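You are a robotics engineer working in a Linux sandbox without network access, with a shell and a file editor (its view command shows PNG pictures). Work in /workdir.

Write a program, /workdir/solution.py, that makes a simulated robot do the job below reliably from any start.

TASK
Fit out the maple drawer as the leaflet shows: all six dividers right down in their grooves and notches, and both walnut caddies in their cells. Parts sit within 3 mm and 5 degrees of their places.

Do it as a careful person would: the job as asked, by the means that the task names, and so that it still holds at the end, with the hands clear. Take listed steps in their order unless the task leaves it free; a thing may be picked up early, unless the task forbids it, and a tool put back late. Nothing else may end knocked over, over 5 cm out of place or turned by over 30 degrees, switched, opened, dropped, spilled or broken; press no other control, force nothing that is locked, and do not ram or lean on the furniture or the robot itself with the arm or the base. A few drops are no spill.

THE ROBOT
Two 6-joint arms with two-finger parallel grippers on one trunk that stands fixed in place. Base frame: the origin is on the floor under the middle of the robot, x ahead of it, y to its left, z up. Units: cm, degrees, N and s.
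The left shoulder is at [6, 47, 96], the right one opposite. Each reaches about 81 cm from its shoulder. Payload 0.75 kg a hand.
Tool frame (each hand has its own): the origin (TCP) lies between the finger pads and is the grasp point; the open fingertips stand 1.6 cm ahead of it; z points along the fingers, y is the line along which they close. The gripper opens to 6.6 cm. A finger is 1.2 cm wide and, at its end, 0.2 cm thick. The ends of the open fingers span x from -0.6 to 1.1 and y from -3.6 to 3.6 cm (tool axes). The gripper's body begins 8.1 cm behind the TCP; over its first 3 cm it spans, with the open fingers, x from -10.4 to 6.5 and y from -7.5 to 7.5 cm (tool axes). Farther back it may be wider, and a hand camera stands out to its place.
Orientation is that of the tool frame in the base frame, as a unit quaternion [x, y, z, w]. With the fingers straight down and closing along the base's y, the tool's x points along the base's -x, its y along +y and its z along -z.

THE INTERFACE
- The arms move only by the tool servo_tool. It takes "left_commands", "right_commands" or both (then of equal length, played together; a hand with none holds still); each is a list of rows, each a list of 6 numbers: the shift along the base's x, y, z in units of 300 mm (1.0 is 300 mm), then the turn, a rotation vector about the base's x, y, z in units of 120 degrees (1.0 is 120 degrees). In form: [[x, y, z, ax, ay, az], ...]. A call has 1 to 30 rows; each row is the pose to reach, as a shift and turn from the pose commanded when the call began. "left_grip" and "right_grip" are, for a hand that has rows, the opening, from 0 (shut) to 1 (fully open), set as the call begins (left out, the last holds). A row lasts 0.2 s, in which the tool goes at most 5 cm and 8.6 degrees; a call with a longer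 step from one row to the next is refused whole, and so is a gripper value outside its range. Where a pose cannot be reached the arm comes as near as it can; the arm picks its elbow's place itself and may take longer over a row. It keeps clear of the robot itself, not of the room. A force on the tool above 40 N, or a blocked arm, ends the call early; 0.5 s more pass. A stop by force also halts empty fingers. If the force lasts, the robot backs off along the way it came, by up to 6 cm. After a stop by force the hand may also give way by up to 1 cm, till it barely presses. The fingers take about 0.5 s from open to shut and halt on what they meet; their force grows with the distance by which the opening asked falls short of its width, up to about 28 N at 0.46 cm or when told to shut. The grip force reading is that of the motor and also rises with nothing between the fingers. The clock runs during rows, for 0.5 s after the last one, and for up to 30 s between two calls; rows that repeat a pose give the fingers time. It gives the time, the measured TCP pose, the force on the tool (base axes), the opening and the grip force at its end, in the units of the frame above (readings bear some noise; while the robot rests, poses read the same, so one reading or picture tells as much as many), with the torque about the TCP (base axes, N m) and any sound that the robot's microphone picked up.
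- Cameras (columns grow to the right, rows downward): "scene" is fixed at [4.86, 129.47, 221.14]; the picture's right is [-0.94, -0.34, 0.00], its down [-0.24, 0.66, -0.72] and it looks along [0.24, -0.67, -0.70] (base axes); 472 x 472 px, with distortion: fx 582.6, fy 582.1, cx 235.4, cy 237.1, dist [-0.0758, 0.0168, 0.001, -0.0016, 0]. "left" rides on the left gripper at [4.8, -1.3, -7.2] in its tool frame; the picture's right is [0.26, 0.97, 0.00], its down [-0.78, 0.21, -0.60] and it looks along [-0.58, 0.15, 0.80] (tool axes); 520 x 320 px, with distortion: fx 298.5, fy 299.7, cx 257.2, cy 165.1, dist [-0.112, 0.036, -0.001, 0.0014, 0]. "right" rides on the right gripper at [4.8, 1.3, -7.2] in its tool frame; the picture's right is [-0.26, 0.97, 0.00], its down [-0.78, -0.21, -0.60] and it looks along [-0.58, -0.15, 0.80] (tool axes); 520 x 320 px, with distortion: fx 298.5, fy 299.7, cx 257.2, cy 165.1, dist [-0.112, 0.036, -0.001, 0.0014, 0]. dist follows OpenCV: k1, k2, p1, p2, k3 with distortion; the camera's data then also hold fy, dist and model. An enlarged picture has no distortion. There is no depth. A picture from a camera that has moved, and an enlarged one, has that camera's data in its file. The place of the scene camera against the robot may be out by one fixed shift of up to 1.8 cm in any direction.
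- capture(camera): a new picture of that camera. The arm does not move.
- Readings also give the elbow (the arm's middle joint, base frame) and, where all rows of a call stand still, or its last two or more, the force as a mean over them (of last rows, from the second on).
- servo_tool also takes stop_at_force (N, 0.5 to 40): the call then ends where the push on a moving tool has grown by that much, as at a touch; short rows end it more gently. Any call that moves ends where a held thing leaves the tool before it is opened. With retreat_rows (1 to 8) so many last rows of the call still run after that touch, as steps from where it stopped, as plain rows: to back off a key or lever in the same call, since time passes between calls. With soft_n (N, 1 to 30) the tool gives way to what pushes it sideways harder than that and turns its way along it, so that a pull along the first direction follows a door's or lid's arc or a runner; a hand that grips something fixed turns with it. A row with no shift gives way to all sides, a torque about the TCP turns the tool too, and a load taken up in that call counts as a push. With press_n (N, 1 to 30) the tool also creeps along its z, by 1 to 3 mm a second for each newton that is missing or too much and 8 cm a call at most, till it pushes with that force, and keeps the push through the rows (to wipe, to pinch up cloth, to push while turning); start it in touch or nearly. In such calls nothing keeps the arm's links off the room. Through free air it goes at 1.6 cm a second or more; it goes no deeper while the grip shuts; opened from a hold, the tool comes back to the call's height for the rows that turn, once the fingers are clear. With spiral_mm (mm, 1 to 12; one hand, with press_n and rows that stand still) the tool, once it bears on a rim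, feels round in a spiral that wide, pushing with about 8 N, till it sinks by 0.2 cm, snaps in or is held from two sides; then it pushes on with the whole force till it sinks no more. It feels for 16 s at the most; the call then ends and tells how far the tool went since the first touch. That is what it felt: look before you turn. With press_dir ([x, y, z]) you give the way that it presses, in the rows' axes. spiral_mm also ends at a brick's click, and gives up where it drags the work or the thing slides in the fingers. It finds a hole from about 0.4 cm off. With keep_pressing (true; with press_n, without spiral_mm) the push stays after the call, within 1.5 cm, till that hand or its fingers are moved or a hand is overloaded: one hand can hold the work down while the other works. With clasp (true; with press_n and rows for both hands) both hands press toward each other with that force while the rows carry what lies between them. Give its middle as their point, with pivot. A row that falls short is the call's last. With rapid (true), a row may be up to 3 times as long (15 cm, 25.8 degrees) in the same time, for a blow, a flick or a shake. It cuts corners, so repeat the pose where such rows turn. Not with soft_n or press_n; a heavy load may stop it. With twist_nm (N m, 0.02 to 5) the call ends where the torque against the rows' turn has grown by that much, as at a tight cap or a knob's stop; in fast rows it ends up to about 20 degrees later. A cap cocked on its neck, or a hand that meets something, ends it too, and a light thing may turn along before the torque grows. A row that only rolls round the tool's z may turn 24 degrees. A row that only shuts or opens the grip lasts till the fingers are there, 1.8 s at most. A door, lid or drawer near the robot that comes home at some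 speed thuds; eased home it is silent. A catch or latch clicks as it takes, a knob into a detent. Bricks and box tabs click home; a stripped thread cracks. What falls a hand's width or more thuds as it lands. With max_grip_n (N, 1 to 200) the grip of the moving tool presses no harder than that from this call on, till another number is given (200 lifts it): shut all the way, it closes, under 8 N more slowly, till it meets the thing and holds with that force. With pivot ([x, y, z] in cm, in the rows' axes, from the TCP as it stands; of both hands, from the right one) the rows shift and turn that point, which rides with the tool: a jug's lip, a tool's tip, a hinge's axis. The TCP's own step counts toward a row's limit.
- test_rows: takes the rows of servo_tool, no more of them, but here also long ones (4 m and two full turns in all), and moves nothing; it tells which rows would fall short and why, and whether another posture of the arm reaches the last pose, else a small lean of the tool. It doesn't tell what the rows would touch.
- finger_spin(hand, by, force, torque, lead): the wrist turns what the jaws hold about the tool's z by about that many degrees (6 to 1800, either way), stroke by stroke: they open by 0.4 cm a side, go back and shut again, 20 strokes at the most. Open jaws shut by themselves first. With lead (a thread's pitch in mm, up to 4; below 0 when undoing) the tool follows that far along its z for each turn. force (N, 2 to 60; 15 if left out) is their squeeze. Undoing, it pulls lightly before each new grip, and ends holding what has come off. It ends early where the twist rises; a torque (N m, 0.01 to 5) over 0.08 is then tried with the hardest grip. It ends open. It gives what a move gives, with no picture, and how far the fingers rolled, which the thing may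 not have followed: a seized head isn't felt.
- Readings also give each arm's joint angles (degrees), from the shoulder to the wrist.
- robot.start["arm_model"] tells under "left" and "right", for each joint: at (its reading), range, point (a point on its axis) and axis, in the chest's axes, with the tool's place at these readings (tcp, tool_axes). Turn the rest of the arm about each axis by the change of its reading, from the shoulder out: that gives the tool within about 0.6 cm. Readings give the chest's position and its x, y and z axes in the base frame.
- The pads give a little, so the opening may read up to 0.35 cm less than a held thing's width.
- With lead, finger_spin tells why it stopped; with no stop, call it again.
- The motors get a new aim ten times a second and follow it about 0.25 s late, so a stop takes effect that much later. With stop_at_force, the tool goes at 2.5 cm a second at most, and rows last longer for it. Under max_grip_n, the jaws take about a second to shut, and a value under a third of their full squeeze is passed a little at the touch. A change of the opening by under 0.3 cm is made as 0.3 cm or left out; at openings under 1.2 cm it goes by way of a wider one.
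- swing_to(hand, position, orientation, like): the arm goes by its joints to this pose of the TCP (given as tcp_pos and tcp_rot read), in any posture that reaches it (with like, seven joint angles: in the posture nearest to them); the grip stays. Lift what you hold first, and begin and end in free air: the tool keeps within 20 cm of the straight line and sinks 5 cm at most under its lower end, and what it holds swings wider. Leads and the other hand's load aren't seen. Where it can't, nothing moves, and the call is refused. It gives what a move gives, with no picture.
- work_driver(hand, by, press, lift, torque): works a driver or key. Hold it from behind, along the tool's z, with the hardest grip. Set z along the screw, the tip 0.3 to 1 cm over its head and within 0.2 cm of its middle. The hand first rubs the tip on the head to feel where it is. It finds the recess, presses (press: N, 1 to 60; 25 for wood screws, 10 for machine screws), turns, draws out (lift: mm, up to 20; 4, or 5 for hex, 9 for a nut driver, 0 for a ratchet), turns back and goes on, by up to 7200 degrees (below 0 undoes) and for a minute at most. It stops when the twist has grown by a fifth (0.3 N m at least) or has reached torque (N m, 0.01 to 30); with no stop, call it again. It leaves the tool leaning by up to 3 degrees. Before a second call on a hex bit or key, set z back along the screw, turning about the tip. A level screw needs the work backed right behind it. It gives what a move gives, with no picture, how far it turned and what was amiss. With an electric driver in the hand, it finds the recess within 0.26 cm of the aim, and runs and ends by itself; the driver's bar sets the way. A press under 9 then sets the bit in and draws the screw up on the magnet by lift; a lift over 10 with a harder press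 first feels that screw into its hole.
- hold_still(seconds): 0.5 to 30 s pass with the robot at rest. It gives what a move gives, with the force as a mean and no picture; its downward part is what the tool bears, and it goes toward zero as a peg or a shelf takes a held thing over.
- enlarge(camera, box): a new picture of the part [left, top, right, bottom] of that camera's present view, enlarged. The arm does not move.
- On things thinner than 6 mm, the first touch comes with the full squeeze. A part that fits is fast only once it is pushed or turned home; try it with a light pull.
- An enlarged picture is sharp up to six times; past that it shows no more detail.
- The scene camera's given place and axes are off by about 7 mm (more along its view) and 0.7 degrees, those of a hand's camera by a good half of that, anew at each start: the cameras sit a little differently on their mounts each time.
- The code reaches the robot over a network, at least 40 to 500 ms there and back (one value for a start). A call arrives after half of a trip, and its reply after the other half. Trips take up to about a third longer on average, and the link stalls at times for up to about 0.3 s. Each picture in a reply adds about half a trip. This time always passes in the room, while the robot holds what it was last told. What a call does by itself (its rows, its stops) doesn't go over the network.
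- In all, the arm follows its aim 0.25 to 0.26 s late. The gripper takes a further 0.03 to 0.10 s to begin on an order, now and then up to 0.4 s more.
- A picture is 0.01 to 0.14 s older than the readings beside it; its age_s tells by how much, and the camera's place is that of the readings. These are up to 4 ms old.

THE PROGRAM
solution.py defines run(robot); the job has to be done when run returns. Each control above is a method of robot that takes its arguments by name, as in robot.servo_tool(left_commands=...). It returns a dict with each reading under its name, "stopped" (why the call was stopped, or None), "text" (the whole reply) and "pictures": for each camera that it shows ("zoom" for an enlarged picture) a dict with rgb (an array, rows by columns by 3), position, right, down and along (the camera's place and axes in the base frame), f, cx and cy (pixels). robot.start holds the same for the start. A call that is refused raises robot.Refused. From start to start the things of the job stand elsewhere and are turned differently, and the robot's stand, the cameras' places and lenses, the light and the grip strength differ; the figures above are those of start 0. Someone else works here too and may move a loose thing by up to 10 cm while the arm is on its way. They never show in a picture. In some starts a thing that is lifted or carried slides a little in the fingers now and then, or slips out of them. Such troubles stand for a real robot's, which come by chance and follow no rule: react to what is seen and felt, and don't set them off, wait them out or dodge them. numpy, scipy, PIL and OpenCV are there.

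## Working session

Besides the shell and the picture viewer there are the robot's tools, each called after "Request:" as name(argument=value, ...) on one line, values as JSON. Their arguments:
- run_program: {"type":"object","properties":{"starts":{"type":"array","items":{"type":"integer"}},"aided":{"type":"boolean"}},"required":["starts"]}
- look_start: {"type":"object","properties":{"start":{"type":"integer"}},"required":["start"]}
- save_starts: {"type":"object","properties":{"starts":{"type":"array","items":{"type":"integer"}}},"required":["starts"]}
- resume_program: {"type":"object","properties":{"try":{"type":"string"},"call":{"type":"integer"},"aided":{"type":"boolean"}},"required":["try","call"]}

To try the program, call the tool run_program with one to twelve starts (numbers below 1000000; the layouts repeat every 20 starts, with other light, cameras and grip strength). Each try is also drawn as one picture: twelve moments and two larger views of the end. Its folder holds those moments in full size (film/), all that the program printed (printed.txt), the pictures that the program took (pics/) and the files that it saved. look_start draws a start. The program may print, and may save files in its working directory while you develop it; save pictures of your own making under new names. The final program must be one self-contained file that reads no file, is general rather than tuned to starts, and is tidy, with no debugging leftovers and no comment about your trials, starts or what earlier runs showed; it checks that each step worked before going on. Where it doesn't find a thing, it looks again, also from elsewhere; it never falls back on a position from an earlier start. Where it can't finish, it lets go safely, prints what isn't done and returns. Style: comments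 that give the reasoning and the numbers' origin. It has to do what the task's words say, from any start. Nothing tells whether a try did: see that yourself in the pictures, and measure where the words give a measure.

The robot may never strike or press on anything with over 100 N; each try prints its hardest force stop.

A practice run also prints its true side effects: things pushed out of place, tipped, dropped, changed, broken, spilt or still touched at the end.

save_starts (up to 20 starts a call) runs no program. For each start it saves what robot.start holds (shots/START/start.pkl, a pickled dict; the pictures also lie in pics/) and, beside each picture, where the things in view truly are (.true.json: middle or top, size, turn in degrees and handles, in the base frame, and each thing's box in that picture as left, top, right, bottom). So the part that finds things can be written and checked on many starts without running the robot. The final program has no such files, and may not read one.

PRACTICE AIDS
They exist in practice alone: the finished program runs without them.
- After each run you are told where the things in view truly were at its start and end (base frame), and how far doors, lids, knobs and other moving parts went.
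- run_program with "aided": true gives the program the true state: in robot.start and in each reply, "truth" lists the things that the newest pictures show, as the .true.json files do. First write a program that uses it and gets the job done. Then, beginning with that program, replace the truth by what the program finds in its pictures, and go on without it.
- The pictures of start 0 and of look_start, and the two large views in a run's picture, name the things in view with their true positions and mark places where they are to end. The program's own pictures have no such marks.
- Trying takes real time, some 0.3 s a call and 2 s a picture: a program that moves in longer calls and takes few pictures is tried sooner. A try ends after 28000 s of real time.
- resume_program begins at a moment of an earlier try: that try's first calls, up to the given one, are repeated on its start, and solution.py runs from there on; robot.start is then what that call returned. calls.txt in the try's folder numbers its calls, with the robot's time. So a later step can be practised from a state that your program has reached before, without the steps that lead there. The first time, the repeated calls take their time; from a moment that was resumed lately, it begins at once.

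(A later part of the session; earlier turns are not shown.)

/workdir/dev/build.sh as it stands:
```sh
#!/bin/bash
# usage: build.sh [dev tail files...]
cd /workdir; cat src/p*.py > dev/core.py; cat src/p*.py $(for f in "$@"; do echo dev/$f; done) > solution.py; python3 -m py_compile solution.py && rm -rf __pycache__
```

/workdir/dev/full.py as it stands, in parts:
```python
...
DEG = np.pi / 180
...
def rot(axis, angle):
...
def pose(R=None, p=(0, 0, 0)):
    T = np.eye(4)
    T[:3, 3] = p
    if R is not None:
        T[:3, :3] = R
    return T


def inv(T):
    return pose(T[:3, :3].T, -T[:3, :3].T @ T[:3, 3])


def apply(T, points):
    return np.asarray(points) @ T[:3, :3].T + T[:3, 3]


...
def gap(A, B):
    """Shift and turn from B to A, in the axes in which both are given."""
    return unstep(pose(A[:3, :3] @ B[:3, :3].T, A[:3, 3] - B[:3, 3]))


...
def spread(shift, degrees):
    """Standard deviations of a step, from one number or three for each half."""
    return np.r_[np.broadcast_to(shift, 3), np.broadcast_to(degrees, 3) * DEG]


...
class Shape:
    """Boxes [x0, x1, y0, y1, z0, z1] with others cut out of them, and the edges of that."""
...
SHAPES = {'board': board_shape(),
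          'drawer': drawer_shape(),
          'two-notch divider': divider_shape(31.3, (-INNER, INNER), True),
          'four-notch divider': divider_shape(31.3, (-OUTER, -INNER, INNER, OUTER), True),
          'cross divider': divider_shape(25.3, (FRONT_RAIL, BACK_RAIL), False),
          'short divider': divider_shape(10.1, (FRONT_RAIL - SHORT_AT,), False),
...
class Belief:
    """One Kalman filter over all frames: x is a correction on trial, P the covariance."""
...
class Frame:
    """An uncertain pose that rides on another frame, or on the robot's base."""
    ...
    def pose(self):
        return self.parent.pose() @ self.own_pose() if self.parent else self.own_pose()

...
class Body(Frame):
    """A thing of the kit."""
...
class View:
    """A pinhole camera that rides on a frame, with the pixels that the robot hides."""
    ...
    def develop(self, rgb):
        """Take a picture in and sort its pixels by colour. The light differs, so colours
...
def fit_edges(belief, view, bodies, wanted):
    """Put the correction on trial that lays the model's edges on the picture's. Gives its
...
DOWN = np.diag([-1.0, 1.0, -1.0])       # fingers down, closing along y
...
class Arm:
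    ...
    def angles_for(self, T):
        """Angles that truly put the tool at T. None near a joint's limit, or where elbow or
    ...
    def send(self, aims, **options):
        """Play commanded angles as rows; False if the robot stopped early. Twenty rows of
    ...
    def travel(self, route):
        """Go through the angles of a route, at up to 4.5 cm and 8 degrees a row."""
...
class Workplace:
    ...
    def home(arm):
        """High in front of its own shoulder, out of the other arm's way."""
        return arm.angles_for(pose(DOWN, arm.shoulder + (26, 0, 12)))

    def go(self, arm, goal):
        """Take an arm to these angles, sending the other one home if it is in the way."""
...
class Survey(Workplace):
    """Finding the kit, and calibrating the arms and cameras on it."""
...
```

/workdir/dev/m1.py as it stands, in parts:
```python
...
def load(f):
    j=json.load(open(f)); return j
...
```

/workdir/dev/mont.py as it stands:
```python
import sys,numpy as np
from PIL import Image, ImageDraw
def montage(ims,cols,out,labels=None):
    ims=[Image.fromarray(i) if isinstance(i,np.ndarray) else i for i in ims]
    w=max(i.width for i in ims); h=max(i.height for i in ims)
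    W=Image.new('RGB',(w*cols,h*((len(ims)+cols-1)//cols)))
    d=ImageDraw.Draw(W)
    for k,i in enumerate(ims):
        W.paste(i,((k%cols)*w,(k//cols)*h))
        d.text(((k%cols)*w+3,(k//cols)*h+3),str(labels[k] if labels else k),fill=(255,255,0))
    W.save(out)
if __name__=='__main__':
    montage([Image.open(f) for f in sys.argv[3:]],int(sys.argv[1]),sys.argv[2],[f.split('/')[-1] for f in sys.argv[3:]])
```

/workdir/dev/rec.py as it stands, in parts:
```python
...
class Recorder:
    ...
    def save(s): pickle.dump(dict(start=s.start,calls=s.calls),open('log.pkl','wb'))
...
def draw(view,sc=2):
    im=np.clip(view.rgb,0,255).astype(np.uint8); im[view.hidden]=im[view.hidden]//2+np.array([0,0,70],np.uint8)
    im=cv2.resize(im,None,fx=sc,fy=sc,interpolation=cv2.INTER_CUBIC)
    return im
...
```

Request:
run_program(starts=[3,7], aided=true)

```text
start 3: the program ran to its end; ended at 283 s after 149 calls; force stops 0; side effects: none; picture: runs/007_start3/film.png
truly, at the start (base frame, cm): four-notch divider middle [41.5, 21.0, 77.7], turned 0.0 degrees; long two-notch divider middle [41.5, 26.5, 77.7], turned 0.0 degrees; cross divider middle [41.5, -24.0, 77.7], turned 0.0 degrees; short divider middle [41.5, -35.0, 77.7], turned 0.0 degrees; walnut caddy middle [30.7, 36.8, 78.0], turned -89.0 degrees; cross divider middle [41.5, -29.5, 77.7], turned 0.0 degrees; short divider middle [41.5, -40.5, 77.7], turned 0.0 degrees; walnut caddy middle [51.2, 39.7, 78.0], turned 47.0 degrees; maple drawer middle [41.5, -1.5, 78.4], turned -90.0 degrees; drawer kit board middle [41.5, -1.5, 75.2], turned -90.0 degrees; drawer leaflet middle [70.4, -2.8, 87.3], turned -91.0 degrees
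truly, at the end (base frame, cm): four-notch divider middle [41.5, 21.0, 77.7], turned 0.0 degrees; long two-notch divider middle [41.5, 26.5, 77.7], turned 0.0 degrees; cross divider middle [41.5, -24.0, 77.7], turned 0.0 degrees; short divider middle [41.5, -35.0, 77.7], turned 0.0 degrees; walnut caddy middle [30.7, 36.8, 78.0], turned -89.0 degrees; cross divider middle [41.5, -29.5, 77.7], turned 0.0 degrees; short divider middle [41.5, -40.5, 77.7], turned 0.0 degrees; walnut caddy middle [51.2, 39.7, 78.0], turned 47.0 degrees; purple t-shirt middle [58.7, -60.8, 78.4], its own corners (two of the hem, then the upper outer ends) [[59.5, -70.2, 74.3], [56.9, -59.8, 74.2], [71.6, -68.9, 75.2], [52.8, -67.7, 74.1]], the middle of its top edge [61.9, -49.8, 74.5], 12% lying open; polishing cloth middle [59.9, 52.5, 76.6], its own corners [[65.7, 60.1, 74.4], [61.5, 50.5, 74.2], [50.4, 59.9, 74.4], [70.0, 47.7, 75.1]], 21% lying open
 [ 0.08  0.11 -0.1  -0.17  0.07 -0.28] [-0.04  0.13 -0.57 -0.17 -0.08  0.4 ]
r 3 [-1 -1  1  1 -1  1] [-0.06 -0.17  0.12  0.29 -0.   -0.12] [-0.5  -0.04  0.91  0.21  0.17 -0.04]
r 4 [ 1  1 -1 -1  0  1] [ 0.04 -0.04  0.03  0.01 -0.05  0.08] [-0.27  0.3   0.19  0.05 -0.04 -0.04]
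r D [-1  1  1  0 -1 -1] [ 0.02  0.03 -0.19 -0.15  0.23 -0.28] [ 0.38 -0.08  0.73 -0.13 -0.07  0.35]
  look 27 call 126 right f273 blur 1 dra:0.84/83 two:0.74/39 fou!:0.63/6 0.1s
r 0 [-1  1  1  1 -1 -1] [ 0.09 -0.2   0.56 -0.29 -0.65  0.33] [ 0.25  0.01 -0.92 -0.   -0.41 -0.19]
r 1 [-1  1 -1  1  1 -1] [ 0.05 -0.02  0.53  0.01 -0.27 -0.35] [-1.3  -0.51 -2.56 -0.15  0.18  0.4 ]
r 2 [-1  0 -1  0  1  1] [-0.05  0.02  0.31  0.11 -0.13 -0.08] [-0.6  -0.69 -1.81 -0.05  0.22  0.02]
r 3 [ 1  0 -1 -1  1  1] [-0.07  0.01 -0.03 -0.03 -0.07 -0.04] [ 0.82 -0.4   0.03  0.05 -0.08 -0.03]
r 4 [1 0 1 1 1 1] [ 0.02 -0.04  0.88  0.23 -0.04  0.05] [-3.32 -1.71 -4.19 -0.37  0.74 -0.06]
r D [ 0  1  1 -1 -1 -1] [ 0.03 -0.04 -0.54 -0.07 -0.05  0.02] [ 1.89  1.79  3.17  0.38 -0.5   0.02]
  look 28 call 134 right f273 blur 1 dra:0.86/59 cro!:0.84/1 cro:0.87/8 sho!:0.86/2 0.1s
r 0 [ 1  1  1 -1 -1  1] [ 0.09 -0.04 -0.18  0.19  0.36  0.03] [-0.92  0.22  0.97 -0.04  0.12 -0.17]
r 1 [-1  1  1 -1 -1 -1] [-0.07  0.04  0.06  0.11 -0.11  0.04] [ 0.15 -0.27 -0.74  0.08  0.11 -0.11]
r 2 [ 1 -1 -1 -1  1 -1] [-0.06 -0.1  -0.63  0.01  0.49 -0.42] [ 1.66  1.28  4.08  0.05 -0.21  0.11]
r 3 [ 1  1  1  0 -1  1] [ 0.04  0.06 -0.13 -0.19  0.28  0.16] [ 0.26 -0.31  0.24 -0.19 -0.13 -0.12]
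r 4 [-1 -1  1  1 -1 -1] [ 0.06  0.07 -0.12 -0.1   0.17  0.16] [-0.08  0.16  0.11 -0.07 -0.07 -0.1 ]
r D [-1  1  1 -1 -1  1] [-0.24  0.01 -0.02  0.01 -0.26 -0.39] [ 1.95 -0.16  0.08  0.08 -0.04  0.22]
  look 29 call 142 right f273 blur 1 dra:0.82/32 cro:0.82/36 cro:0.86/26 0.1s
r 0 [-1  1  1 -1 -1  1] [-0.01  0.26 -0.45  0.11  0.5  -0.03] [ 0.32  0.15 -0.32 -0.21  0.21 -0.17]
r 1 [ 0 -1  1 -1 -1  1] [-0.04  0.06 -0.02  0.02 -0.12  0.06] [ 0.42  0.16 -0.43  0.09 -0.02 -0.06]
r 2 [ 1 -1  0  0  1 -1] [-0.05 -0.02  0.1  -0.07  0.29 -0.05] [-0.34 -1.73 -0.52 -0.36  0.15 -0.05]
r 3 [ 1  0 -1  1 -1  1] [ 0.14 -0.07 -0.36  0.02 -0.09  0.37] [ 0.58  2.81  2.64  0.52 -0.31 -0.18]
r 4 [-1  1  1  0  1 -1] [ 0.12 -0.01  0.14  0.34 -0.02 -0.43] [-2.01  0.82 -1.   -0.04  0.3   0.4 ]
r D [-1  1  1 -1 -1  1] [-0.15 -0.09  0.24  0.28 -0.15 -0.33] [-0.16 -1.07 -0.58  0.07  0.2   0.07]
lags [[ 0.1  -0.02  0.02 -0.22 -0.02  0.52]
 [-0.01 -0.01 -0.02 -0.05 -0.29  0.1 ]]

start 7: the program crashed; ended at 245 s after 115 calls; force stops 0; side effects: none; picture: runs/007_start7/film.png
truly, at the start (base frame, cm): four-notch divider middle [41.5, 31.0, 77.7], turned 0.0 degrees; long two-notch divider middle [41.5, 36.5, 77.7], turned 0.0 degrees; cross divider middle [41.5, -14.0, 77.7], turned 0.0 degrees; short divider middle [41.5, -25.0, 77.7], turned 0.0 degrees; walnut caddy middle [34.8, 53.2, 77.9], turned 75.0 degrees; cross divider middle [41.5, -19.5, 77.7], turned 0.0 degrees; short divider middle [41.5, -30.5, 77.7], turned 0.0 degrees; walnut caddy middle [49.5, 48.6, 78.0], turned 16.0 degrees; maple drawer middle [41.5, 8.5, 78.4], turned -90.0 degrees; drawer kit board middle [41.5, 8.5, 75.2], turned -90.0 degrees; polishing cloth middle [59.9, 62.5, 76.6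], its own corners [[65.7, 70.1, 74.4], [61.5, 60.5, 74.2], [50.4, 69.9, 74.4], [70.0, 57.7, 75.1]], 21% lying open
truly, at the end (base frame, cm): four-notch divider middle [41.5, 31.0, 77.7], turned 0.0 degrees; long two-notch divider middle [41.5, 36.5, 77.7], turned 0.0 degrees; cross divider middle [41.5, -14.0, 77.7], turned 0.0 degrees; short divider middle [41.5, -25.0, 77.7], turned 0.0 degrees; walnut caddy middle [34.8, 53.2, 77.9], turned 75.0 degrees; cross divider middle [41.5, -19.5, 77.7], turned 0.0 degrees; short divider middle [41.5, -30.5, 77.7], turned 0.0 degrees; walnut caddy middle [49.5, 48.6, 78.0], turned 16.0 degrees; purple t-shirt middle [58.7, -50.8, 78.4], its own corners (two of the hem, then the upper outer ends) [[59.5, -60.2, 74.3], [56.9, -49.8, 74.2], [71.6, -58.9, 75.2], [52.8, -57.7, 74.1]], the middle of its top edge [61.9, -39.8, 74.5], 12% lying open; polishing cloth middle [59.9, 62.5, 76.6], its own corners [[65.7, 70.1, 74.4], [61.5, 60.5, 74.2], [50.4, 69.9, 74.4], [70.0, 57.7, 75.1]], 21% lying open
.05  0.15]
l 4 [ 1 -1  1  0 -1  0] [ 0.05  0.01  0.07 -0.1  -0.09  0.38] [-0.33 -0.15 -0.27 -0.13 -0.06  0.19]
l D [-1  1  1 -1 -1  1] [ 0.06 -0.11  0.07  0.08 -0.    0.23] [-0.72 -0.08  0.36 -0.16  0.04  0.2 ]
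  look 26 call 108 left f273 blur 1 dra:0.85/31 two:0.86/23 fou:0.80/33 0.1s
l 0 [-1  1  1 -1 -1  1] [-0.12  0.17  0.11  0.26 -0.21 -0.05] [-0.17  0.48 -1.97 -0.11  0.24  0.16]
l 1 [ 1 -1 -1 -1  1  1] [-0.12  0.14 -0.05  0.04  0.08 -0.06] [ 0.47  0.92 -0.92  0.12  0.13  0.12]
l 2 [ 1 -1  1 -1 -1  1] [-0.05  0.05 -0.08  0.21  0.09 -0.25] [ 0.04 -0.01 -0.13  0.    0.14 -0.05]
l 3 [ 1 -1  1 -1 -1  1] [-0.02  0.01 -0.07 -0.36  0.06  0.34] [ 1.02  0.51  0.59  0.12 -0.23  0.16]
l 4 [ 0  0  1  1 -1 -1] [ 0.17 -0.12  0.28 -0.36 -0.2   0.34] [-0.86 -0.19 -0.03  0.05 -0.22 -0.11]
l D [-1  1  1 -1 -1  1] [ 0.14 -0.06 -0.13 -0.28  0.31  0.31] [-0.02 -0.21  1.16  0.18 -0.14  0.09]
lags [[ 0.01 -0.19  0.21  0.19 -0.13 -0.05]
 [ 0.21 -0.12  0.15  0.17 -0.19 -0.03]]
Traceback (most recent call last):
  File "solution.py", line 1078, in run
    try: main(rec)
         ~~~~^^^^^
  File "solution.py", line 1111, in main
    w.go(a,a.angles_for(raised(T,3))); w.examine(w.photograph(a)); q=a.angles_for(T)
    ~~~~^^^^^^^^^^^^^^^^^^^^^^^^^^^^^
  File "solution.py", line 857, in go
    route, other = self.route(arm, goal), self.other(arm)
                   ~~~~~~~~~~^^^^^^^^^^^
  File "solution.py", line 847, in route
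    return next((r for r in routes() if all(q is not None for q in r) and free(r)), None)
  File "solution.py", line 847, in <genexpr>
    return next((r for r in routes() if all(q is not None for q in r) and free(r)), None)
                            ~~~~~~^^
  File "solution.py", line 841, in routes
    up, over = (arm.angles_for(raised(arm.tool_at(q), height)) for q in (arm.q, goal))
    ^^^^^^^^
  File "solution.py", line 841, in <genexpr>
    up, over = (arm.angles_for(raised(arm.tool_at(q), height)) for q in (arm.q, goal))
                                      ~~~~~~~~~~~^^^
  File "solution.py", line 647, in tool_at
    return self.base.local @ self.links.forward(q + self.links.zeros)[0] @ self.tip()
                                                ~~^~~~~~~~~~~~~~~~~~
TypeError: unsupported operand type(s) for +: 'NoneType' and 'float'
```

```bash
cd /workdir/runs; head -62 007_start3/printed.txt | cut -c1-170; cd ../dev; cat > t10.py <<'E'
from full import *
from mont import montage
import sys
d=sys.argv[1]
L=pickle.load(open(d+'/log.pkl','rb')); X_=pickle.load(open(d+'/extra.pkl','rb'))
ims=[];cad=[]
for e in X_:
    p=L['calls'][e['call']-1][2]['pictures']['zoom']; im=p['rgb'].copy()
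    if e['tag']=='hand':
        C=apply(inv(e['T']),e['balls'][1][:,:3]); u=C[:,:2]/C[:,2:]*e['f']+e['c']
        im=(255*(im/255.)**.6).astype(np.uint8); im2=im.copy()
        for a,z,r in zip(u,C[:,2],e['balls'][1][:,3]): cv2.circle(im2,tuple(map(int,a)),int(e['f']*r/z),(0,255,0),1)
        ims+=[im,im2]
    else: cad.append(im)
montage(ims,4,'../pics/m.png'); montage(cad,3,'../pics/m2.png')
E
python3 t10.py ../runs/007_start3
```

```text
  look 1 call 6 scene f808 blur 23 dra:0.85/45 two:0.86/62 fou:0.84/52 cro:0.73/20 cro:0.79/36 sho:0.79/15 sho:0.81/26 0.4s
kit True [41.57  0.43 75.21  0.   -0.    0.01]
  look 2 call 8 left f273 blur 52 dra:0.84/32 two:0.71/51 fou:0.70/44 cro:0.67/31 cro:0.65/24 sho:0.74/18 sho:0.73/30 0.4s
  look 3 call 11 left f273 blur 10 dra:0.82/30 two:0.73/24 fou:0.75/39 cro:0.84/56 cro:0.84/54 sho:0.79/31 sho:0.68/32 0.4s
  look 4 call 15 left f273 blur 5 dra:0.82/50 two!:0.29/3 fou:0.73/40 0.1s
  look 5 call 18 left f273 blur 2 dra:0.86/69 cro!:0.77/7 cro:0.83/28 sho!:0.83/7 sho:0.84/28 0.1s
  look 6 call 21 left f273 blur 2 dra:0.85/27 fou!:0.30/9 0.1s
  look 7 call 24 left f273 blur 1 dra:0.85/27 fou:0.83/27 cro:0.64/61 cro:0.70/35 sho:0.87/8 0.1s
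  look 8 call 27 left f273 blur 1 dra:0.86/59 two!:0.68/7 fou:0.71/111 cro!:0.76/5 cro:0.68/15 sho!:0.84/4 sho:0.84/9 0.1s
left zeros [-0.04  0.18  0.37 -3.13  0.61  0.52] tool [0.09 0.4  0.04] doubt [0.09 0.08 0.1  0.32 0.31 0.31]
  look 9 call 30 right f273 blur 44 dra:0.87/20 two:0.80/27 fou:0.72/35 cro:0.80/38 cro:0.86/43 sho:0.86/20 sho:0.83/22 0.4s
  look 10 call 33 right f273 blur 10 dra:0.87/21 two:0.81/47 fou:0.81/45 cro:0.83/26 cro:0.81/26 sho:0.79/14 sho:0.86/15 0.4s
  look 11 call 35 right f273 blur 9 dra:0.83/61 two:0.82/66 fou:0.77/9 0.4s
  look 12 call 37 right f273 blur 1 dra:0.85/49 two:0.79/46 fou:0.80/29 0.1s
  look 13 call 40 right f273 blur 1 dra:0.86/36 two!:0.80/5 fou!:0.77/5 cro:0.81/79 0.1s
  look 14 call 43 right f273 blur 1 dra:0.79/63 two:0.79/61 fou:0.84/55 0.1s
  look 15 call 46 right f273 blur 1 dra:0.85/36 two:0.81/27 fou:0.73/15 cro:0.80/50 cro:0.82/27 sho!:0.86/3 0.1s
right zeros [ 0.3  -0.   -0.11  1.59 -2.96 -1.16] tool [ 0.08 -0.32 -0.24] doubt [0.08 0.08 0.1  0.31 0.31 0.31]
caddy {'name': 'walnut caddy', 'centre': [30.7, 36.8, 78.0], 'size': [9.3, 5.6, 5.6], 'yaw': -89.0, 'tilt': 0, 'foot_top_z': [75.2, 80.8]}
  look 16 call 63 left f273 blur 1 dra!:0.79/6 two:0.86/37 fou:0.86/38 0.1s
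  look 17 call 66 left f273 blur 1 two:0.87/25 0.0s
  look 18 call 70 left f273 blur 1 two:0.72/27 fou:0.83/30 0.1s
caddy {'name': 'walnut caddy', 'centre': [51.2, 39.7, 78.0], 'size': [9.3, 5.6, 5.6], 'yaw': 47.0, 'tilt': 0, 'foot_top_z': [75.2, 80.8]}
  look 19 call 74 left f273 blur 1 two:0.69/88 0.1s
  look 20 call 78 left f273 blur 1 two:0.87/11 0.0s
  look 21 call 82 left f273 blur 1 two:0.81/42 fou:0.79/42 0.1s
  look 22 call 85 left f273 blur 1 dra:0.86/28 two!:0.85/7 fou:0.83/49 0.1s
l 0 [ 1  1  1  1 -1  1] [-0.06  0.26  0.25  0.32 -0.33 -0.11] [-0.75  0.12 -3.66 -0.04  0.35  0.04]
l 1 [ 1 -1 -1 -1  1  1] [-0.03  0.23 -0.66 -0.11  0.48  0.19] [ 1.26 -0.55  1.23  0.1  -0.05  0.19]
l 2 [ 1 -1  1  1 -1 -1] [ 0.01  0.2  -0.7  -0.09  0.24 -0.14] [ 1.53 -1.73  1.7  -0.15 -0.23 -0.18]
l 3 [ 0 -1  1  1 -1  1] [ 0.1  -0.17  0.45 -0.1  -0.25 -0.05] [-1.14  0.6  -0.71  0.09 -0.06 -0.18]
l 4 [-1  1 -1  1  1  1] [-0.12  0.08  0.21  0.32 -0.23 -0.12] [-0.19  0.37 -1.79 -0.13  0.27  0.09]
l D [ 1  1  1 -1 -1  1] [-0.09  0.01  0.01 -0.18  0.16  0.09] [ 0.77  1.36 -0.11  0.24 -0.03  0.12]
  look 23 call 93 left f273 blur 1 dra:0.86/62 two:0.78/63 fou:0.74/64 0.1s
l 0 [-1  1  1 -1 -1  1] [-0.02  0.04  0.17  0.07  0.15 -0.1 ] [-0.97  0.88 -1.3   0.2   0.31 -0.08]
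l 1 [ 0 -1 -1 -1 -1  1] [-0.02 -0.37  0.1   0.11  0.15 -0.  ] [-0.41  0.18  3.15 -0.16 -0.    0.02]
l 2 [ 0  1 -1 -1 -1  0] [-0.02 -0.37  0.57 -0.1  -0.59 -0.01] [ 0.59  0.2   0.75 -0.21 -0.34 -0.01]
l 3 [ 0  1 -1  1  1  0] [-0.02 -0.34  0.52 -0.1  -0.58 -0.01] [ 0.72  0.15  0.76 -0.21 -0.36 -0.01]
l 4 [ 0  1 -1  1  1  0] [-0.05  0.37 -0.37 -0.    0.52  0.09] [-0.29  1.04 -1.71  0.36  0.38  0.13]
l D [ 1  1  1  0 -1 -1] [ 0.24  0.38 -0.18  0.07  0.36  0.07] [-2.65 -1.   -2.89  0.34  0.46 -0.15]
  look 24 call 101 left f273 blur 1 dra:0.84/59 two:0.57/11 0.1s
l 0 [ 1  1  1 -1 -1  1] [-0.21  0.01  0.2   0.2  -0.23 -0.48] [ 0.72  1.12 -1.35  0.12  0.21 -0.24]
l 1 [ 1  0 -1 -1  1  1] [ 0.1   0.12 -0.41 -0.2   0.28  0.52] [ 0.3  -1.22  1.22 -0.15 -0.23  0.41]
l 2 [-1 -1  1  1 -1 -1] [ 0.08  0.13  0.12  0.   -0.09  0.01] [-0.98  0.12 -1.84  0.16  0.09 -0.1 ]
l 3 [-1 -1 -1  0  1  0] [ 0.07 -0.08 -0.49 -0.08  0.36 -0.19] [ 0.42 -1.57  3.35 -0.09 -0.22 -0.12]
l 4 [-1  1  1  1 -1  1] [0.03 0.15 0.13 0.02 0.37 0.04] [-0.98  1.95 -2.1   0.57  0.19  0.17]
l D [-1  1  1 -1 -1  1] [-0.15 -0.07 -0.27 -0.09  0.05  0.23] [ 2.   -0.54  2.23 -0.34 -0.2   0.34]
  look 25 call 109 left f273 blur 1 dra:0.82/26 two:0.86/22 fou:0.81/34 0.1s
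l 0 [-1  1  1 -1 -1  1] [-0.04  0.02  0.    0.25 -0.27 -0.4 ] [ 0.12 -0.83 -0.23 -0.2   0.05 -0.32]
l 1 [ 1  0  0 -1  1  1] [-0.06  0.04  0.32 -0.17 -0.18  0.11] [-0.07  1.47 -1.8   0.18  0.02  0.04]
l 2 [ 1 -1 -1  1  1 -1] [-0.02 -0.04 -0.05  0.16  0.19 -0.16] [-0.37  0.22  0.48  0.05  0.14 -0.02]
l 3 [ 0  1  1 -1 -1  1] [-0.02 -0.02  0.28  0.03 -0.32 -0.1 ] [-0.33  0.35 -1.18 -0.03  0.02 -0.16]
l 4 [ 0  0 -1 -1  1  1] [-0.02 -0.01  0.29  0.03 -0.32 -0.1 ] [-0.4   0.35 -1.25 -0.03  0.03 -0.16]
l D [ 1  1  1 -1 -1  1] [ 0.08 -0.03  0.06 -0.23  0.08  0.3 ] [-0.28  0.29  0.06  0.12 -0.1   0.13]
lags [[ 0.05 -0.08 -0.06  0.21  0.22  0.13]
 [ 0.09 -0.13 -0.16 -0.28 -0.03  0.06]]
  look 26 call 118 right f273 blur 1 dra:0.86/34 cro:0.76/45 cro:0.78/9 sho!:0.86/6 0.1s
r 0 [ 1  1  1 -1 -1  1] [-0.06 -0.06  0.13 -0.16 -0.15  0.1 ] [ 0.79 -0.71 -0.11 -0.03 -0.17 -0.11]
r 1 [ 1  1 -1  1  1 -1] [-0.05  0.13 -0.09  0.04  0.17  0.01] [ 0.03 -0.47 -0.74 -0.14  0.15 -0.07]
r 2 [ 1 -1  1 -1 -1  0] [ 0.08  0.11 -0.1  -0.17  0.07 -0.28] [-0.04  0.13 -0.57 -0.17 -0.08  0.4 ]
r 3 [-1 -1  1  1 -1  1] [-0.06 -0.17  0.12  0.29 -0.   -0.12] [-0.5  -0.04  0.91  0.21  0.17 -0.04]
r 4 [ 1  1 -1 -1  0  1] [ 0.04 -0.04  0.03  0.01 -0.05  0.08] [-0.27  0.3   0.19  0.05 -0.04 -0.04]
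```

View /workdir/pics/m.png

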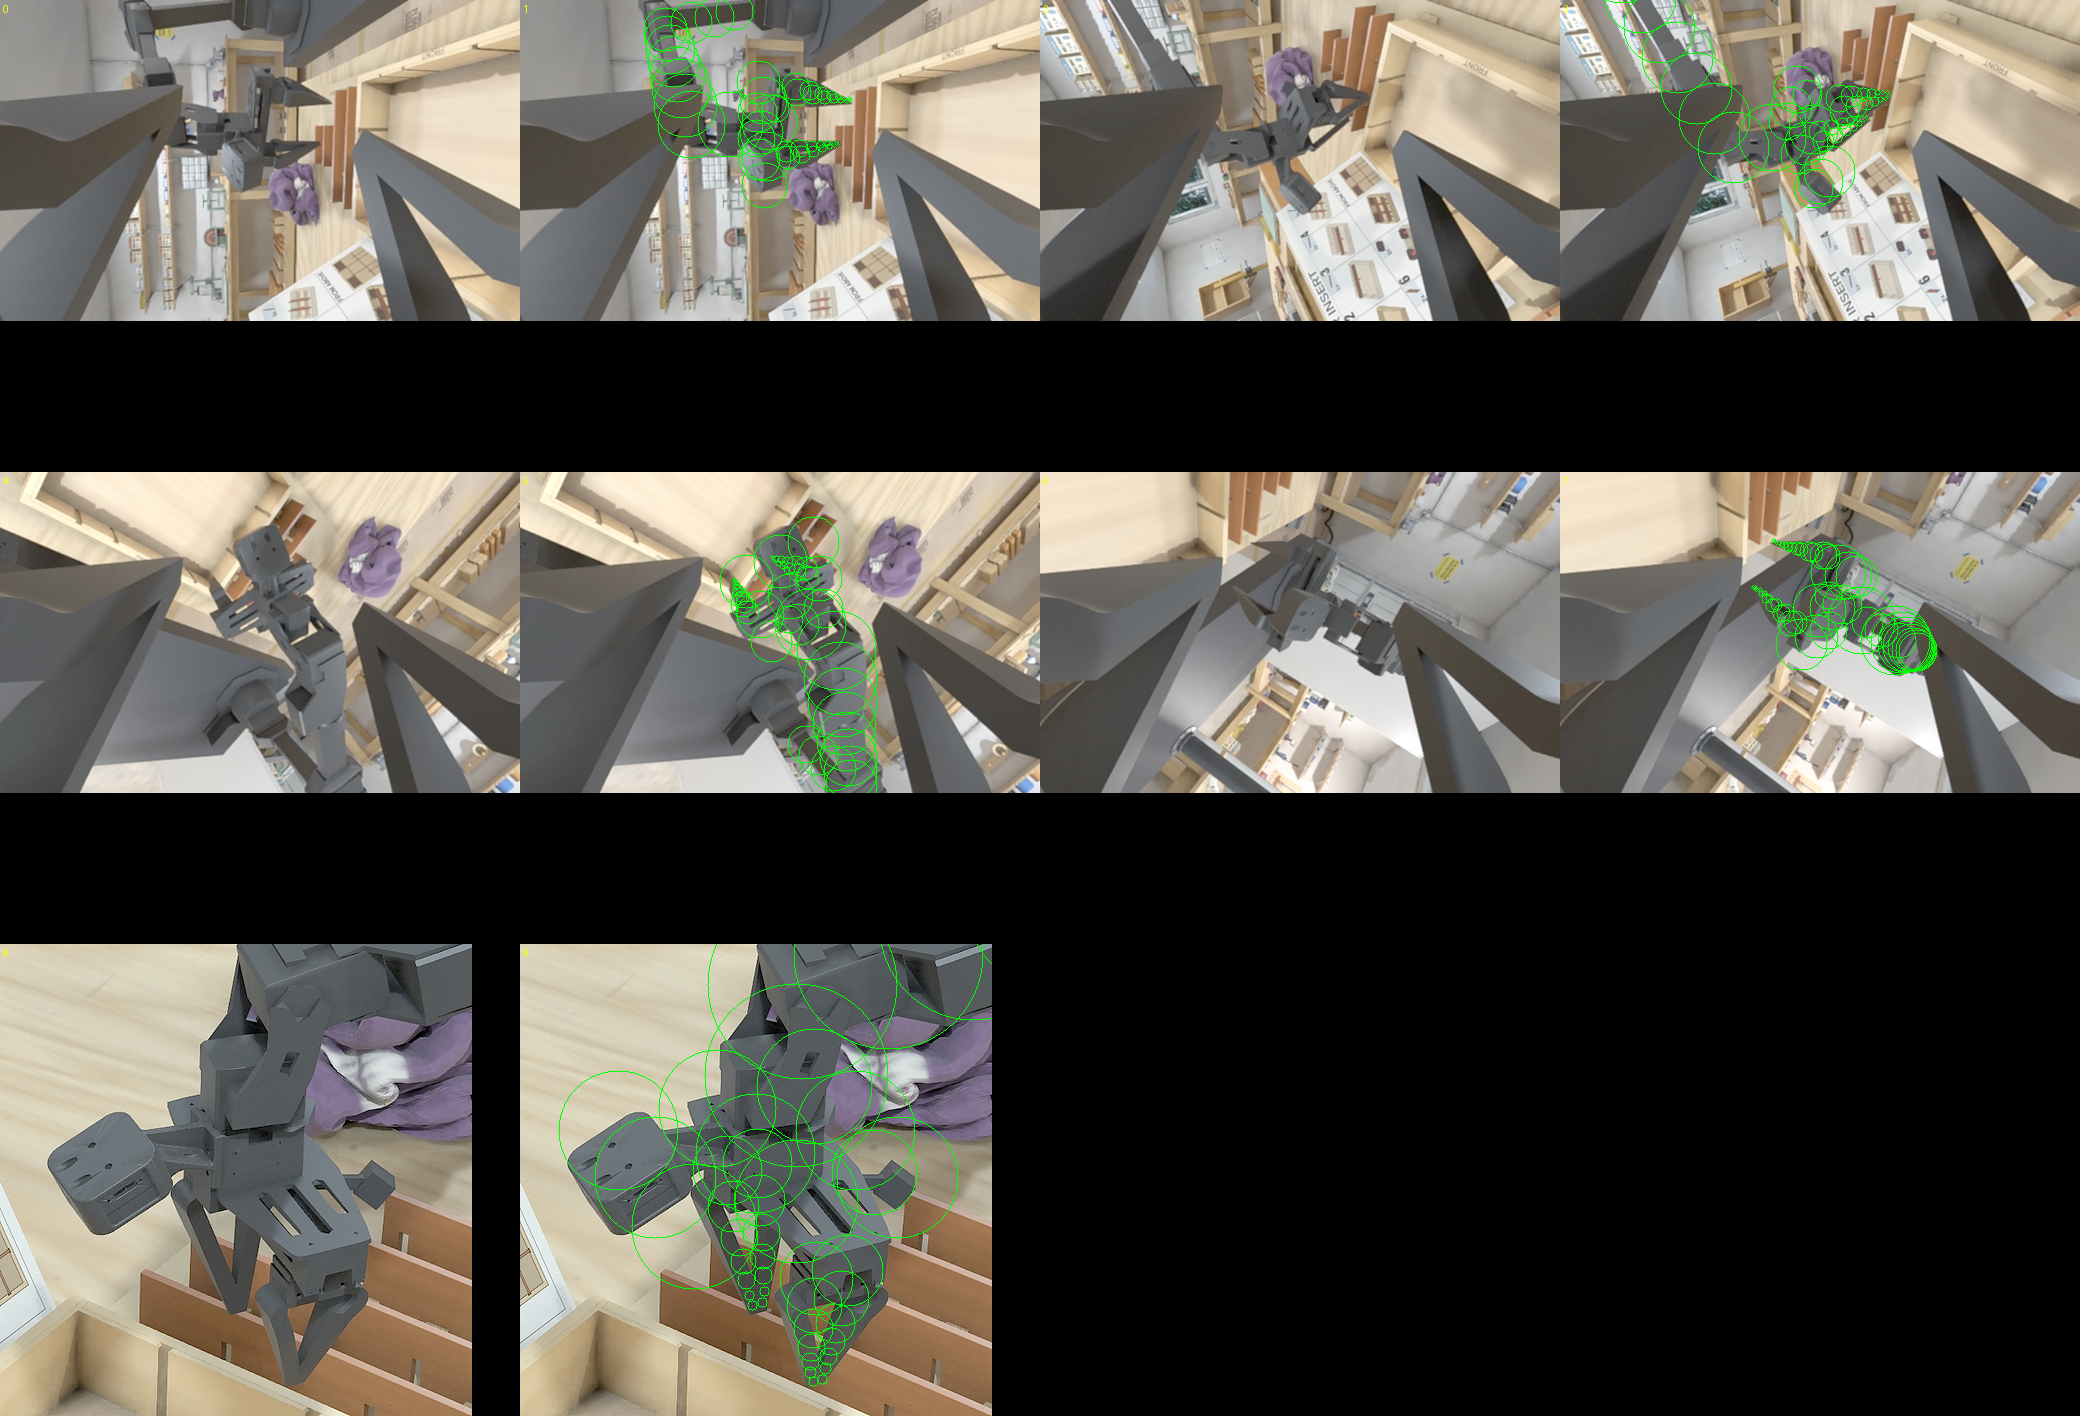

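View /workdir/pics/m2.png

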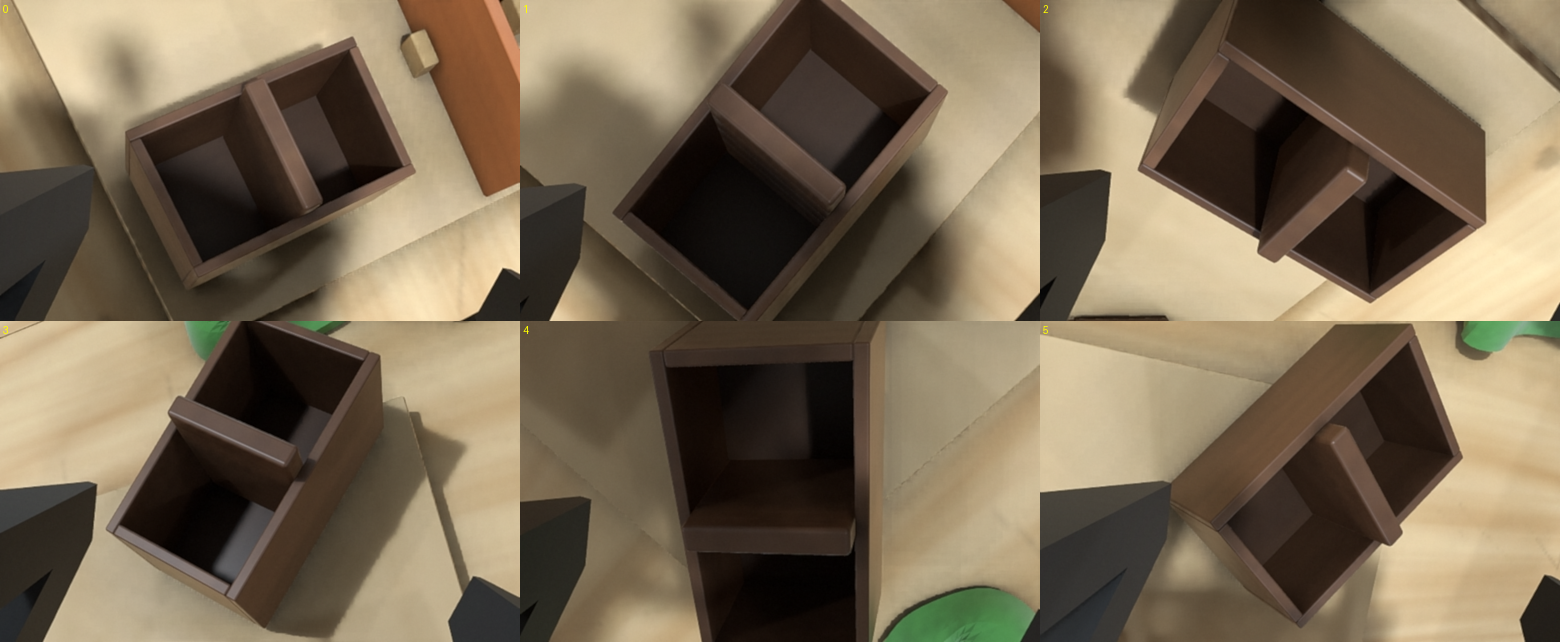

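```bash
cd /workdir/dev; cat > t11.py <<'E'
from full import *
from mont import montage
V=[]
for d in ('../runs/007_start3',):
    L=pickle.load(open(d+'/log.pkl','rb'))
    for e in pickle.load(open(d+'/extra.pkl','rb')):
        if e['tag']=='caddy': V.append((e,L['calls'][e['call']-1][2]['pictures']['zoom']['rgb']))
def shape(p):
    a,b,h,t,H,k,fl,pl=p
    return Shape('walnut',[[-a,a,-b,b,0,h],[-k,k,-pl,pl,0,H]],[[-a+t,-k,-b+t,b-t,fl,h],[k,a-t,-b+t,b-t,fl,h]])
T0={}
def merit(p,show=False):
    SHAPES['caddy']=shape(p); tot=0; ims=[]
    for i,(e,rgb) in enumerate(V):
        B=Belief(); cam=Frame(B,None,e['T'],np.zeros(6)); T=T0.get(i,pose(rot(Z,e['yaw']*DEG),e['c0']-[0,0,2.8]))
        c=Body(B,'caddy',None,T,spread(.2,1)); v=View(cam,pose(),e['f'],e['c'],rgb.shape[1::-1]); v.develop(rgb)
        H,f=fit_edges(B,v,[c],[c]); tot+=v.weights.mean()
        if show:
            T0[i]=c.pose(); im=draw(v,2)
            for u,w in zip(v.edges.pixel,v.weights): cv2.circle(im,tuple(np.round((u+.5)*2-.5).astype(int)),2,(0,255,0) if w>.4 else (255,0,0),-1)
            ims.append(im); print(i,f.values(),gap(c.pose(),pose(rot(Z,e['yaw']*DEG),e['c0']-[0,0,2.8]))*[1,1,1,57,57,57])
    if show: montage(ims[:4],2,'../pics/m.png')
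    return tot
p=np.array([4.65,2.8,4.8,.4,5.6,.4,.4,2.4]); merit(p,1)
for rnd in range(2):
    for j,ds in ((2,np.r_[-.8:.5:.1]),(3,np.r_[-.1:.16:.05]),(5,np.r_[-.1:.16:.05]),(7,np.r_[-.1:.11:.1]),(4,np.r_[-.2:.21:.1]),(6,np.r_[-.2:.31:.1]),(0,np.r_[-.05:.06:.05]),(1,np.r_[-.05:.06:.05])):
        m=[merit(p+np.eye(8)[j]*d) for d in ds]; p[j]+=ds[np.argmax(m)]; print(j,p[j].round(2),np.array(m))
    merit(p,1)
print(p)
E
time python3 t11.py | tail -16
cat > e5.py <<'E'
def run(robot):
    rec=Recorder(robot)
    try: main(rec)
    finally: rec.save()
def main(robot):
    w=Survey(robot); out=[]
    L,R=w.arms; w.go(L,w.home(L)); a=R
    q=a.angles_for(pose(rot(Y,-15*DEG)@DOWN,(38,-5,97))); a.travel([q]); c=a.aim.copy()
    def do(tag,aims): a.send(aims); out.append((tag,a.aim.copy(),a.q.copy()))
    amp=np.array([.6,1,1,.6,.6,.8])*DEG*1.5
    for t in np.r_[0:1:.05,1:-1:-.05,-1:0:.05]: do('ramp',[c+amp*t])
    rng=np.random.default_rng(1); h=np.array([.22,.7,.5,.2,.22,.35])*DEG
    for name,env in (('d1',np.linspace(2.2,0,16)),('d2',np.linspace(1.6,.4,18)),('d3',np.repeat(np.linspace(2,.3,9),2))):
        for k in range(7):
            t=c+rng.uniform(-1,1,6)*DEG*.7
            sg=(-1)**(np.arange(len(env))//(2 if name=='d3' else 1))
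            do(name,[t+h*e*s for e,s in zip(env,sg)]+[t,t])
    for name,n in (('s3',3),('s8',8),('s18',18)):
        for k in range(8):
            a0=a.aim.copy(); t=c+(-1)**k*(h+rng.uniform(.3,1.2,6)*DEG)
            do(name,list(np.linspace(a0,t,n+1)[1:])+[t])
    pickle.dump(out,open('out.pkl','wb'))
E
./build.sh rec.py e5.py
```

```text
5 dict_values([(np.float64(0.6537310668926034), 135)]) [ 0.23  0.04 -0.22 -0.22 -0.76  0.98]
2 4.6 [3.24 3.5  3.55 3.75 4.07 4.22 4.51 4.58 4.6  4.48 4.25 3.97 3.74]
3 0.4 [3.98 4.46 4.6  4.25 3.56 3.39]
5 0.4 [4.27 4.44 4.6  4.64 4.34 4.07]
7 2.4 [4.61 4.64 4.59]
4 5.6 [4.45 4.6  4.64 4.56 4.43]
6 0.3 [4.48 4.6  4.64 4.59 4.51 4.46]
0 4.7 [4.46 4.64 4.61]
1 2.8 [4.34 4.64 4.37]
0 dict_values([(np.float64(0.5232392963893963), 136)]) [ 0.02 -0.01 -0.22 -0.56 -0.33  0.42]
1 dict_values([(np.float64(0.591455416280587), 138)]) [-0.01  0.03 -0.23 -0.22 -0.21  0.5 ]
2 dict_values([(np.float64(0.7187537653369724), 141)]) [ 0.24  0.22 -0.24  0.54 -0.59  0.83]
3 dict_values([(np.float64(0.7923732280950201), 133)]) [-0.15  0.29 -0.26  0.66  0.37  0.45]
4 dict_values([(np.float64(0.7711447461478587), 105)]) [ 0.13  0.21 -0.16  0.34 -0.86  0.83]
5 dict_values([(np.float64(0.6945564503760542), 134)]) [ 0.26  0.04 -0.25 -0.17 -0.91  1.13]
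[4.7 2.8 4.6 0.4 5.6 0.4 0.3 2.4]
real	0m17.457s
user	0m17.556s
sys	0m0.096s
```

Request:
run_program(starts=[3,7,14], aided=true)

```text
start 3: the program ran to its end; ended at 236 s after 129 calls; force stops 0; side effects: none; picture: runs/008_start3/film.png
truly, at the start (base frame, cm): four-notch divider middle [41.5, 21.0, 77.7], turned 0.0 degrees; long two-notch divider middle [41.5, 26.5, 77.7], turned 0.0 degrees; cross divider middle [41.5, -24.0, 77.7], turned 0.0 degrees; short divider middle [41.5, -35.0, 77.7], turned 0.0 degrees; walnut caddy middle [30.7, 36.8, 78.0], turned -89.0 degrees; cross divider middle [41.5, -29.5, 77.7], turned 0.0 degrees; short divider middle [41.5, -40.5, 77.7], turned 0.0 degrees; walnut caddy middle [51.2, 39.7, 78.0], turned 47.0 degrees; maple drawer middle [41.5, -1.5, 78.4], turned -90.0 degrees; drawer kit board middle [41.5, -1.5, 75.2], turned -90.0 degrees; drawer leaflet middle [70.4, -2.8, 87.3], turned -91.0 degrees
truly, at the end (base frame, cm): four-notch divider middle [41.5, 21.0, 77.7], turned 0.0 degrees; long two-notch divider middle [41.5, 26.5, 77.7], turned 0.0 degrees; cross divider middle [41.5, -24.0, 77.7], turned 0.0 degrees; short divider middle [41.5, -35.0, 77.7], turned 0.0 degrees; walnut caddy middle [30.7, 36.8, 78.0], turned -89.0 degrees; cross divider middle [41.5, -29.5, 77.7], turned 0.0 degrees; short divider middle [41.5, -40.5, 77.7], turned 0.0 degrees; walnut caddy middle [51.2, 39.7, 78.0], turned 47.0 degrees; maple drawer middle [41.5, -1.5, 78.4], turned -90.0 degrees; drawer kit board middle [41.5, -1.5, 75.2], turned -90.0 degrees; drawer leaflet middle [70.4, -2.8, 87.3], turned -91.0 degrees; polishing cloth middle [59.9, 52.5, 76.6], its own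 corners [[65.7, 60.1, 74.4], [61.5, 50.5, 74.2], [50.4, 59.9, 74.4], [70.0, 47.7, 75.1]], 21% lying open

start 7: the program ran to its end; ended at 251 s after 129 calls; force stops 0; side effects: none; picture: runs/008_start7/film.png
truly, at the start (base frame, cm): four-notch divider middle [41.5, 31.0, 77.7], turned 0.0 degrees; long two-notch divider middle [41.5, 36.5, 77.7], turned 0.0 degrees; cross divider middle [41.5, -14.0, 77.7], turned 0.0 degrees; short divider middle [41.5, -25.0, 77.7], turned 0.0 degrees; walnut caddy middle [34.8, 53.2, 77.9], turned 75.0 degrees; cross divider middle [41.5, -19.5, 77.7], turned 0.0 degrees; short divider middle [41.5, -30.5, 77.7], turned 0.0 degrees; walnut caddy middle [49.5, 48.6, 78.0], turned 16.0 degrees; maple drawer middle [41.5, 8.5, 78.4], turned -90.0 degrees; drawer kit board middle [41.5, 8.5, 75.2], turned -90.0 degrees; polishing cloth middle [59.9, 62.5, 76.6], its own corners [[65.7, 70.1, 74.4], [61.5, 60.5, 74.2], [50.4, 69.9, 74.4], [70.0, 57.7, 75.1]], 21% lying open
truly, at the end (base frame, cm): four-notch divider middle [41.5, 31.0, 77.7], turned 0.0 degrees; long two-notch divider middle [41.5, 36.5, 77.7], turned 0.0 degrees; cross divider middle [41.5, -14.0, 77.7], turned 0.0 degrees; short divider middle [41.5, -25.0, 77.7], turned 0.0 degrees; walnut caddy middle [34.8, 53.2, 77.9], turned 75.0 degrees; cross divider middle [41.5, -19.5, 77.7], turned 0.0 degrees; short divider middle [41.5, -30.5, 77.7], turned 0.0 degrees; walnut caddy middle [49.5, 48.6, 78.0], turned 16.0 degrees; maple drawer middle [41.5, 8.5, 78.4], turned -90.0 degrees; drawer kit board middle [41.5, 8.5, 75.2], turned -90.0 degrees; drawer leaflet middle [74.2, 4.2, 87.3], turned -93.0 degrees

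start 14: the program ran to its end; ended at 243 s after 129 calls; force stops 0; side effects: none; picture: runs/008_start14/film.png
truly, at the start (base frame, cm): four-notch divider middle [36.5, 31.0, 77.7], turned 0.0 degrees; long two-notch divider middle [36.5, 36.5, 77.7], turned 0.0 degrees; cross divider middle [36.5, -14.0, 77.7], turned 0.0 degrees; short divider middle [36.5, -25.0, 77.7], turned 0.0 degrees; walnut caddy middle [32.7, 51.5, 78.0], turned -29.0 degrees; cross divider middle [36.5, -19.5, 77.7], turned 0.0 degrees; short divider middle [36.5, -30.5, 77.7], turned 0.0 degrees; walnut caddy middle [48.5, 45.2, 78.0], turned 22.0 degrees; maple drawer middle [36.5, 8.5, 78.4], turned -90.0 degrees; drawer kit board middle [36.5, 8.5, 75.2], turned -90.0 degrees; drawer leaflet middle [66.4, 18.9, 87.3], turned -90.0 degrees
truly, at the end (base frame, cm): four-notch divider middle [36.5, 31.0, 77.7], turned 0.0 degrees; long two-notch divider middle [36.5, 36.5, 77.7], turned 0.0 degrees; cross divider middle [36.5, -14.0, 77.7], turned 0.0 degrees; short divider middle [36.5, -25.0, 77.7], turned 0.0 degrees; walnut caddy middle [32.7, 51.5, 78.0], turned -29.0 degrees; cross divider middle [36.5, -19.5, 77.7], turned 0.0 degrees; short divider middle [36.5, -30.5, 77.7], turned 0.0 degrees; walnut caddy middle [48.5, 45.2, 78.0], turned 22.0 degrees; maple drawer middle [36.5, 8.5, 78.4], turned -90.0 degrees; drawer kit board middle [36.5, 8.5, 75.2], turned -90.0 degrees; drawer leaflet middle [66.4, 18.9, 87.3], turned -90.0 degrees; polishing cloth middle [54.9, 62.5, 76.6], its own corners [[60.7, 70.1, 74.4], [56.5, 60.5, 74.2], [45.4, 69.9, 74.4], [65.0, 57.7, 75.1]], 21% lying open
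```

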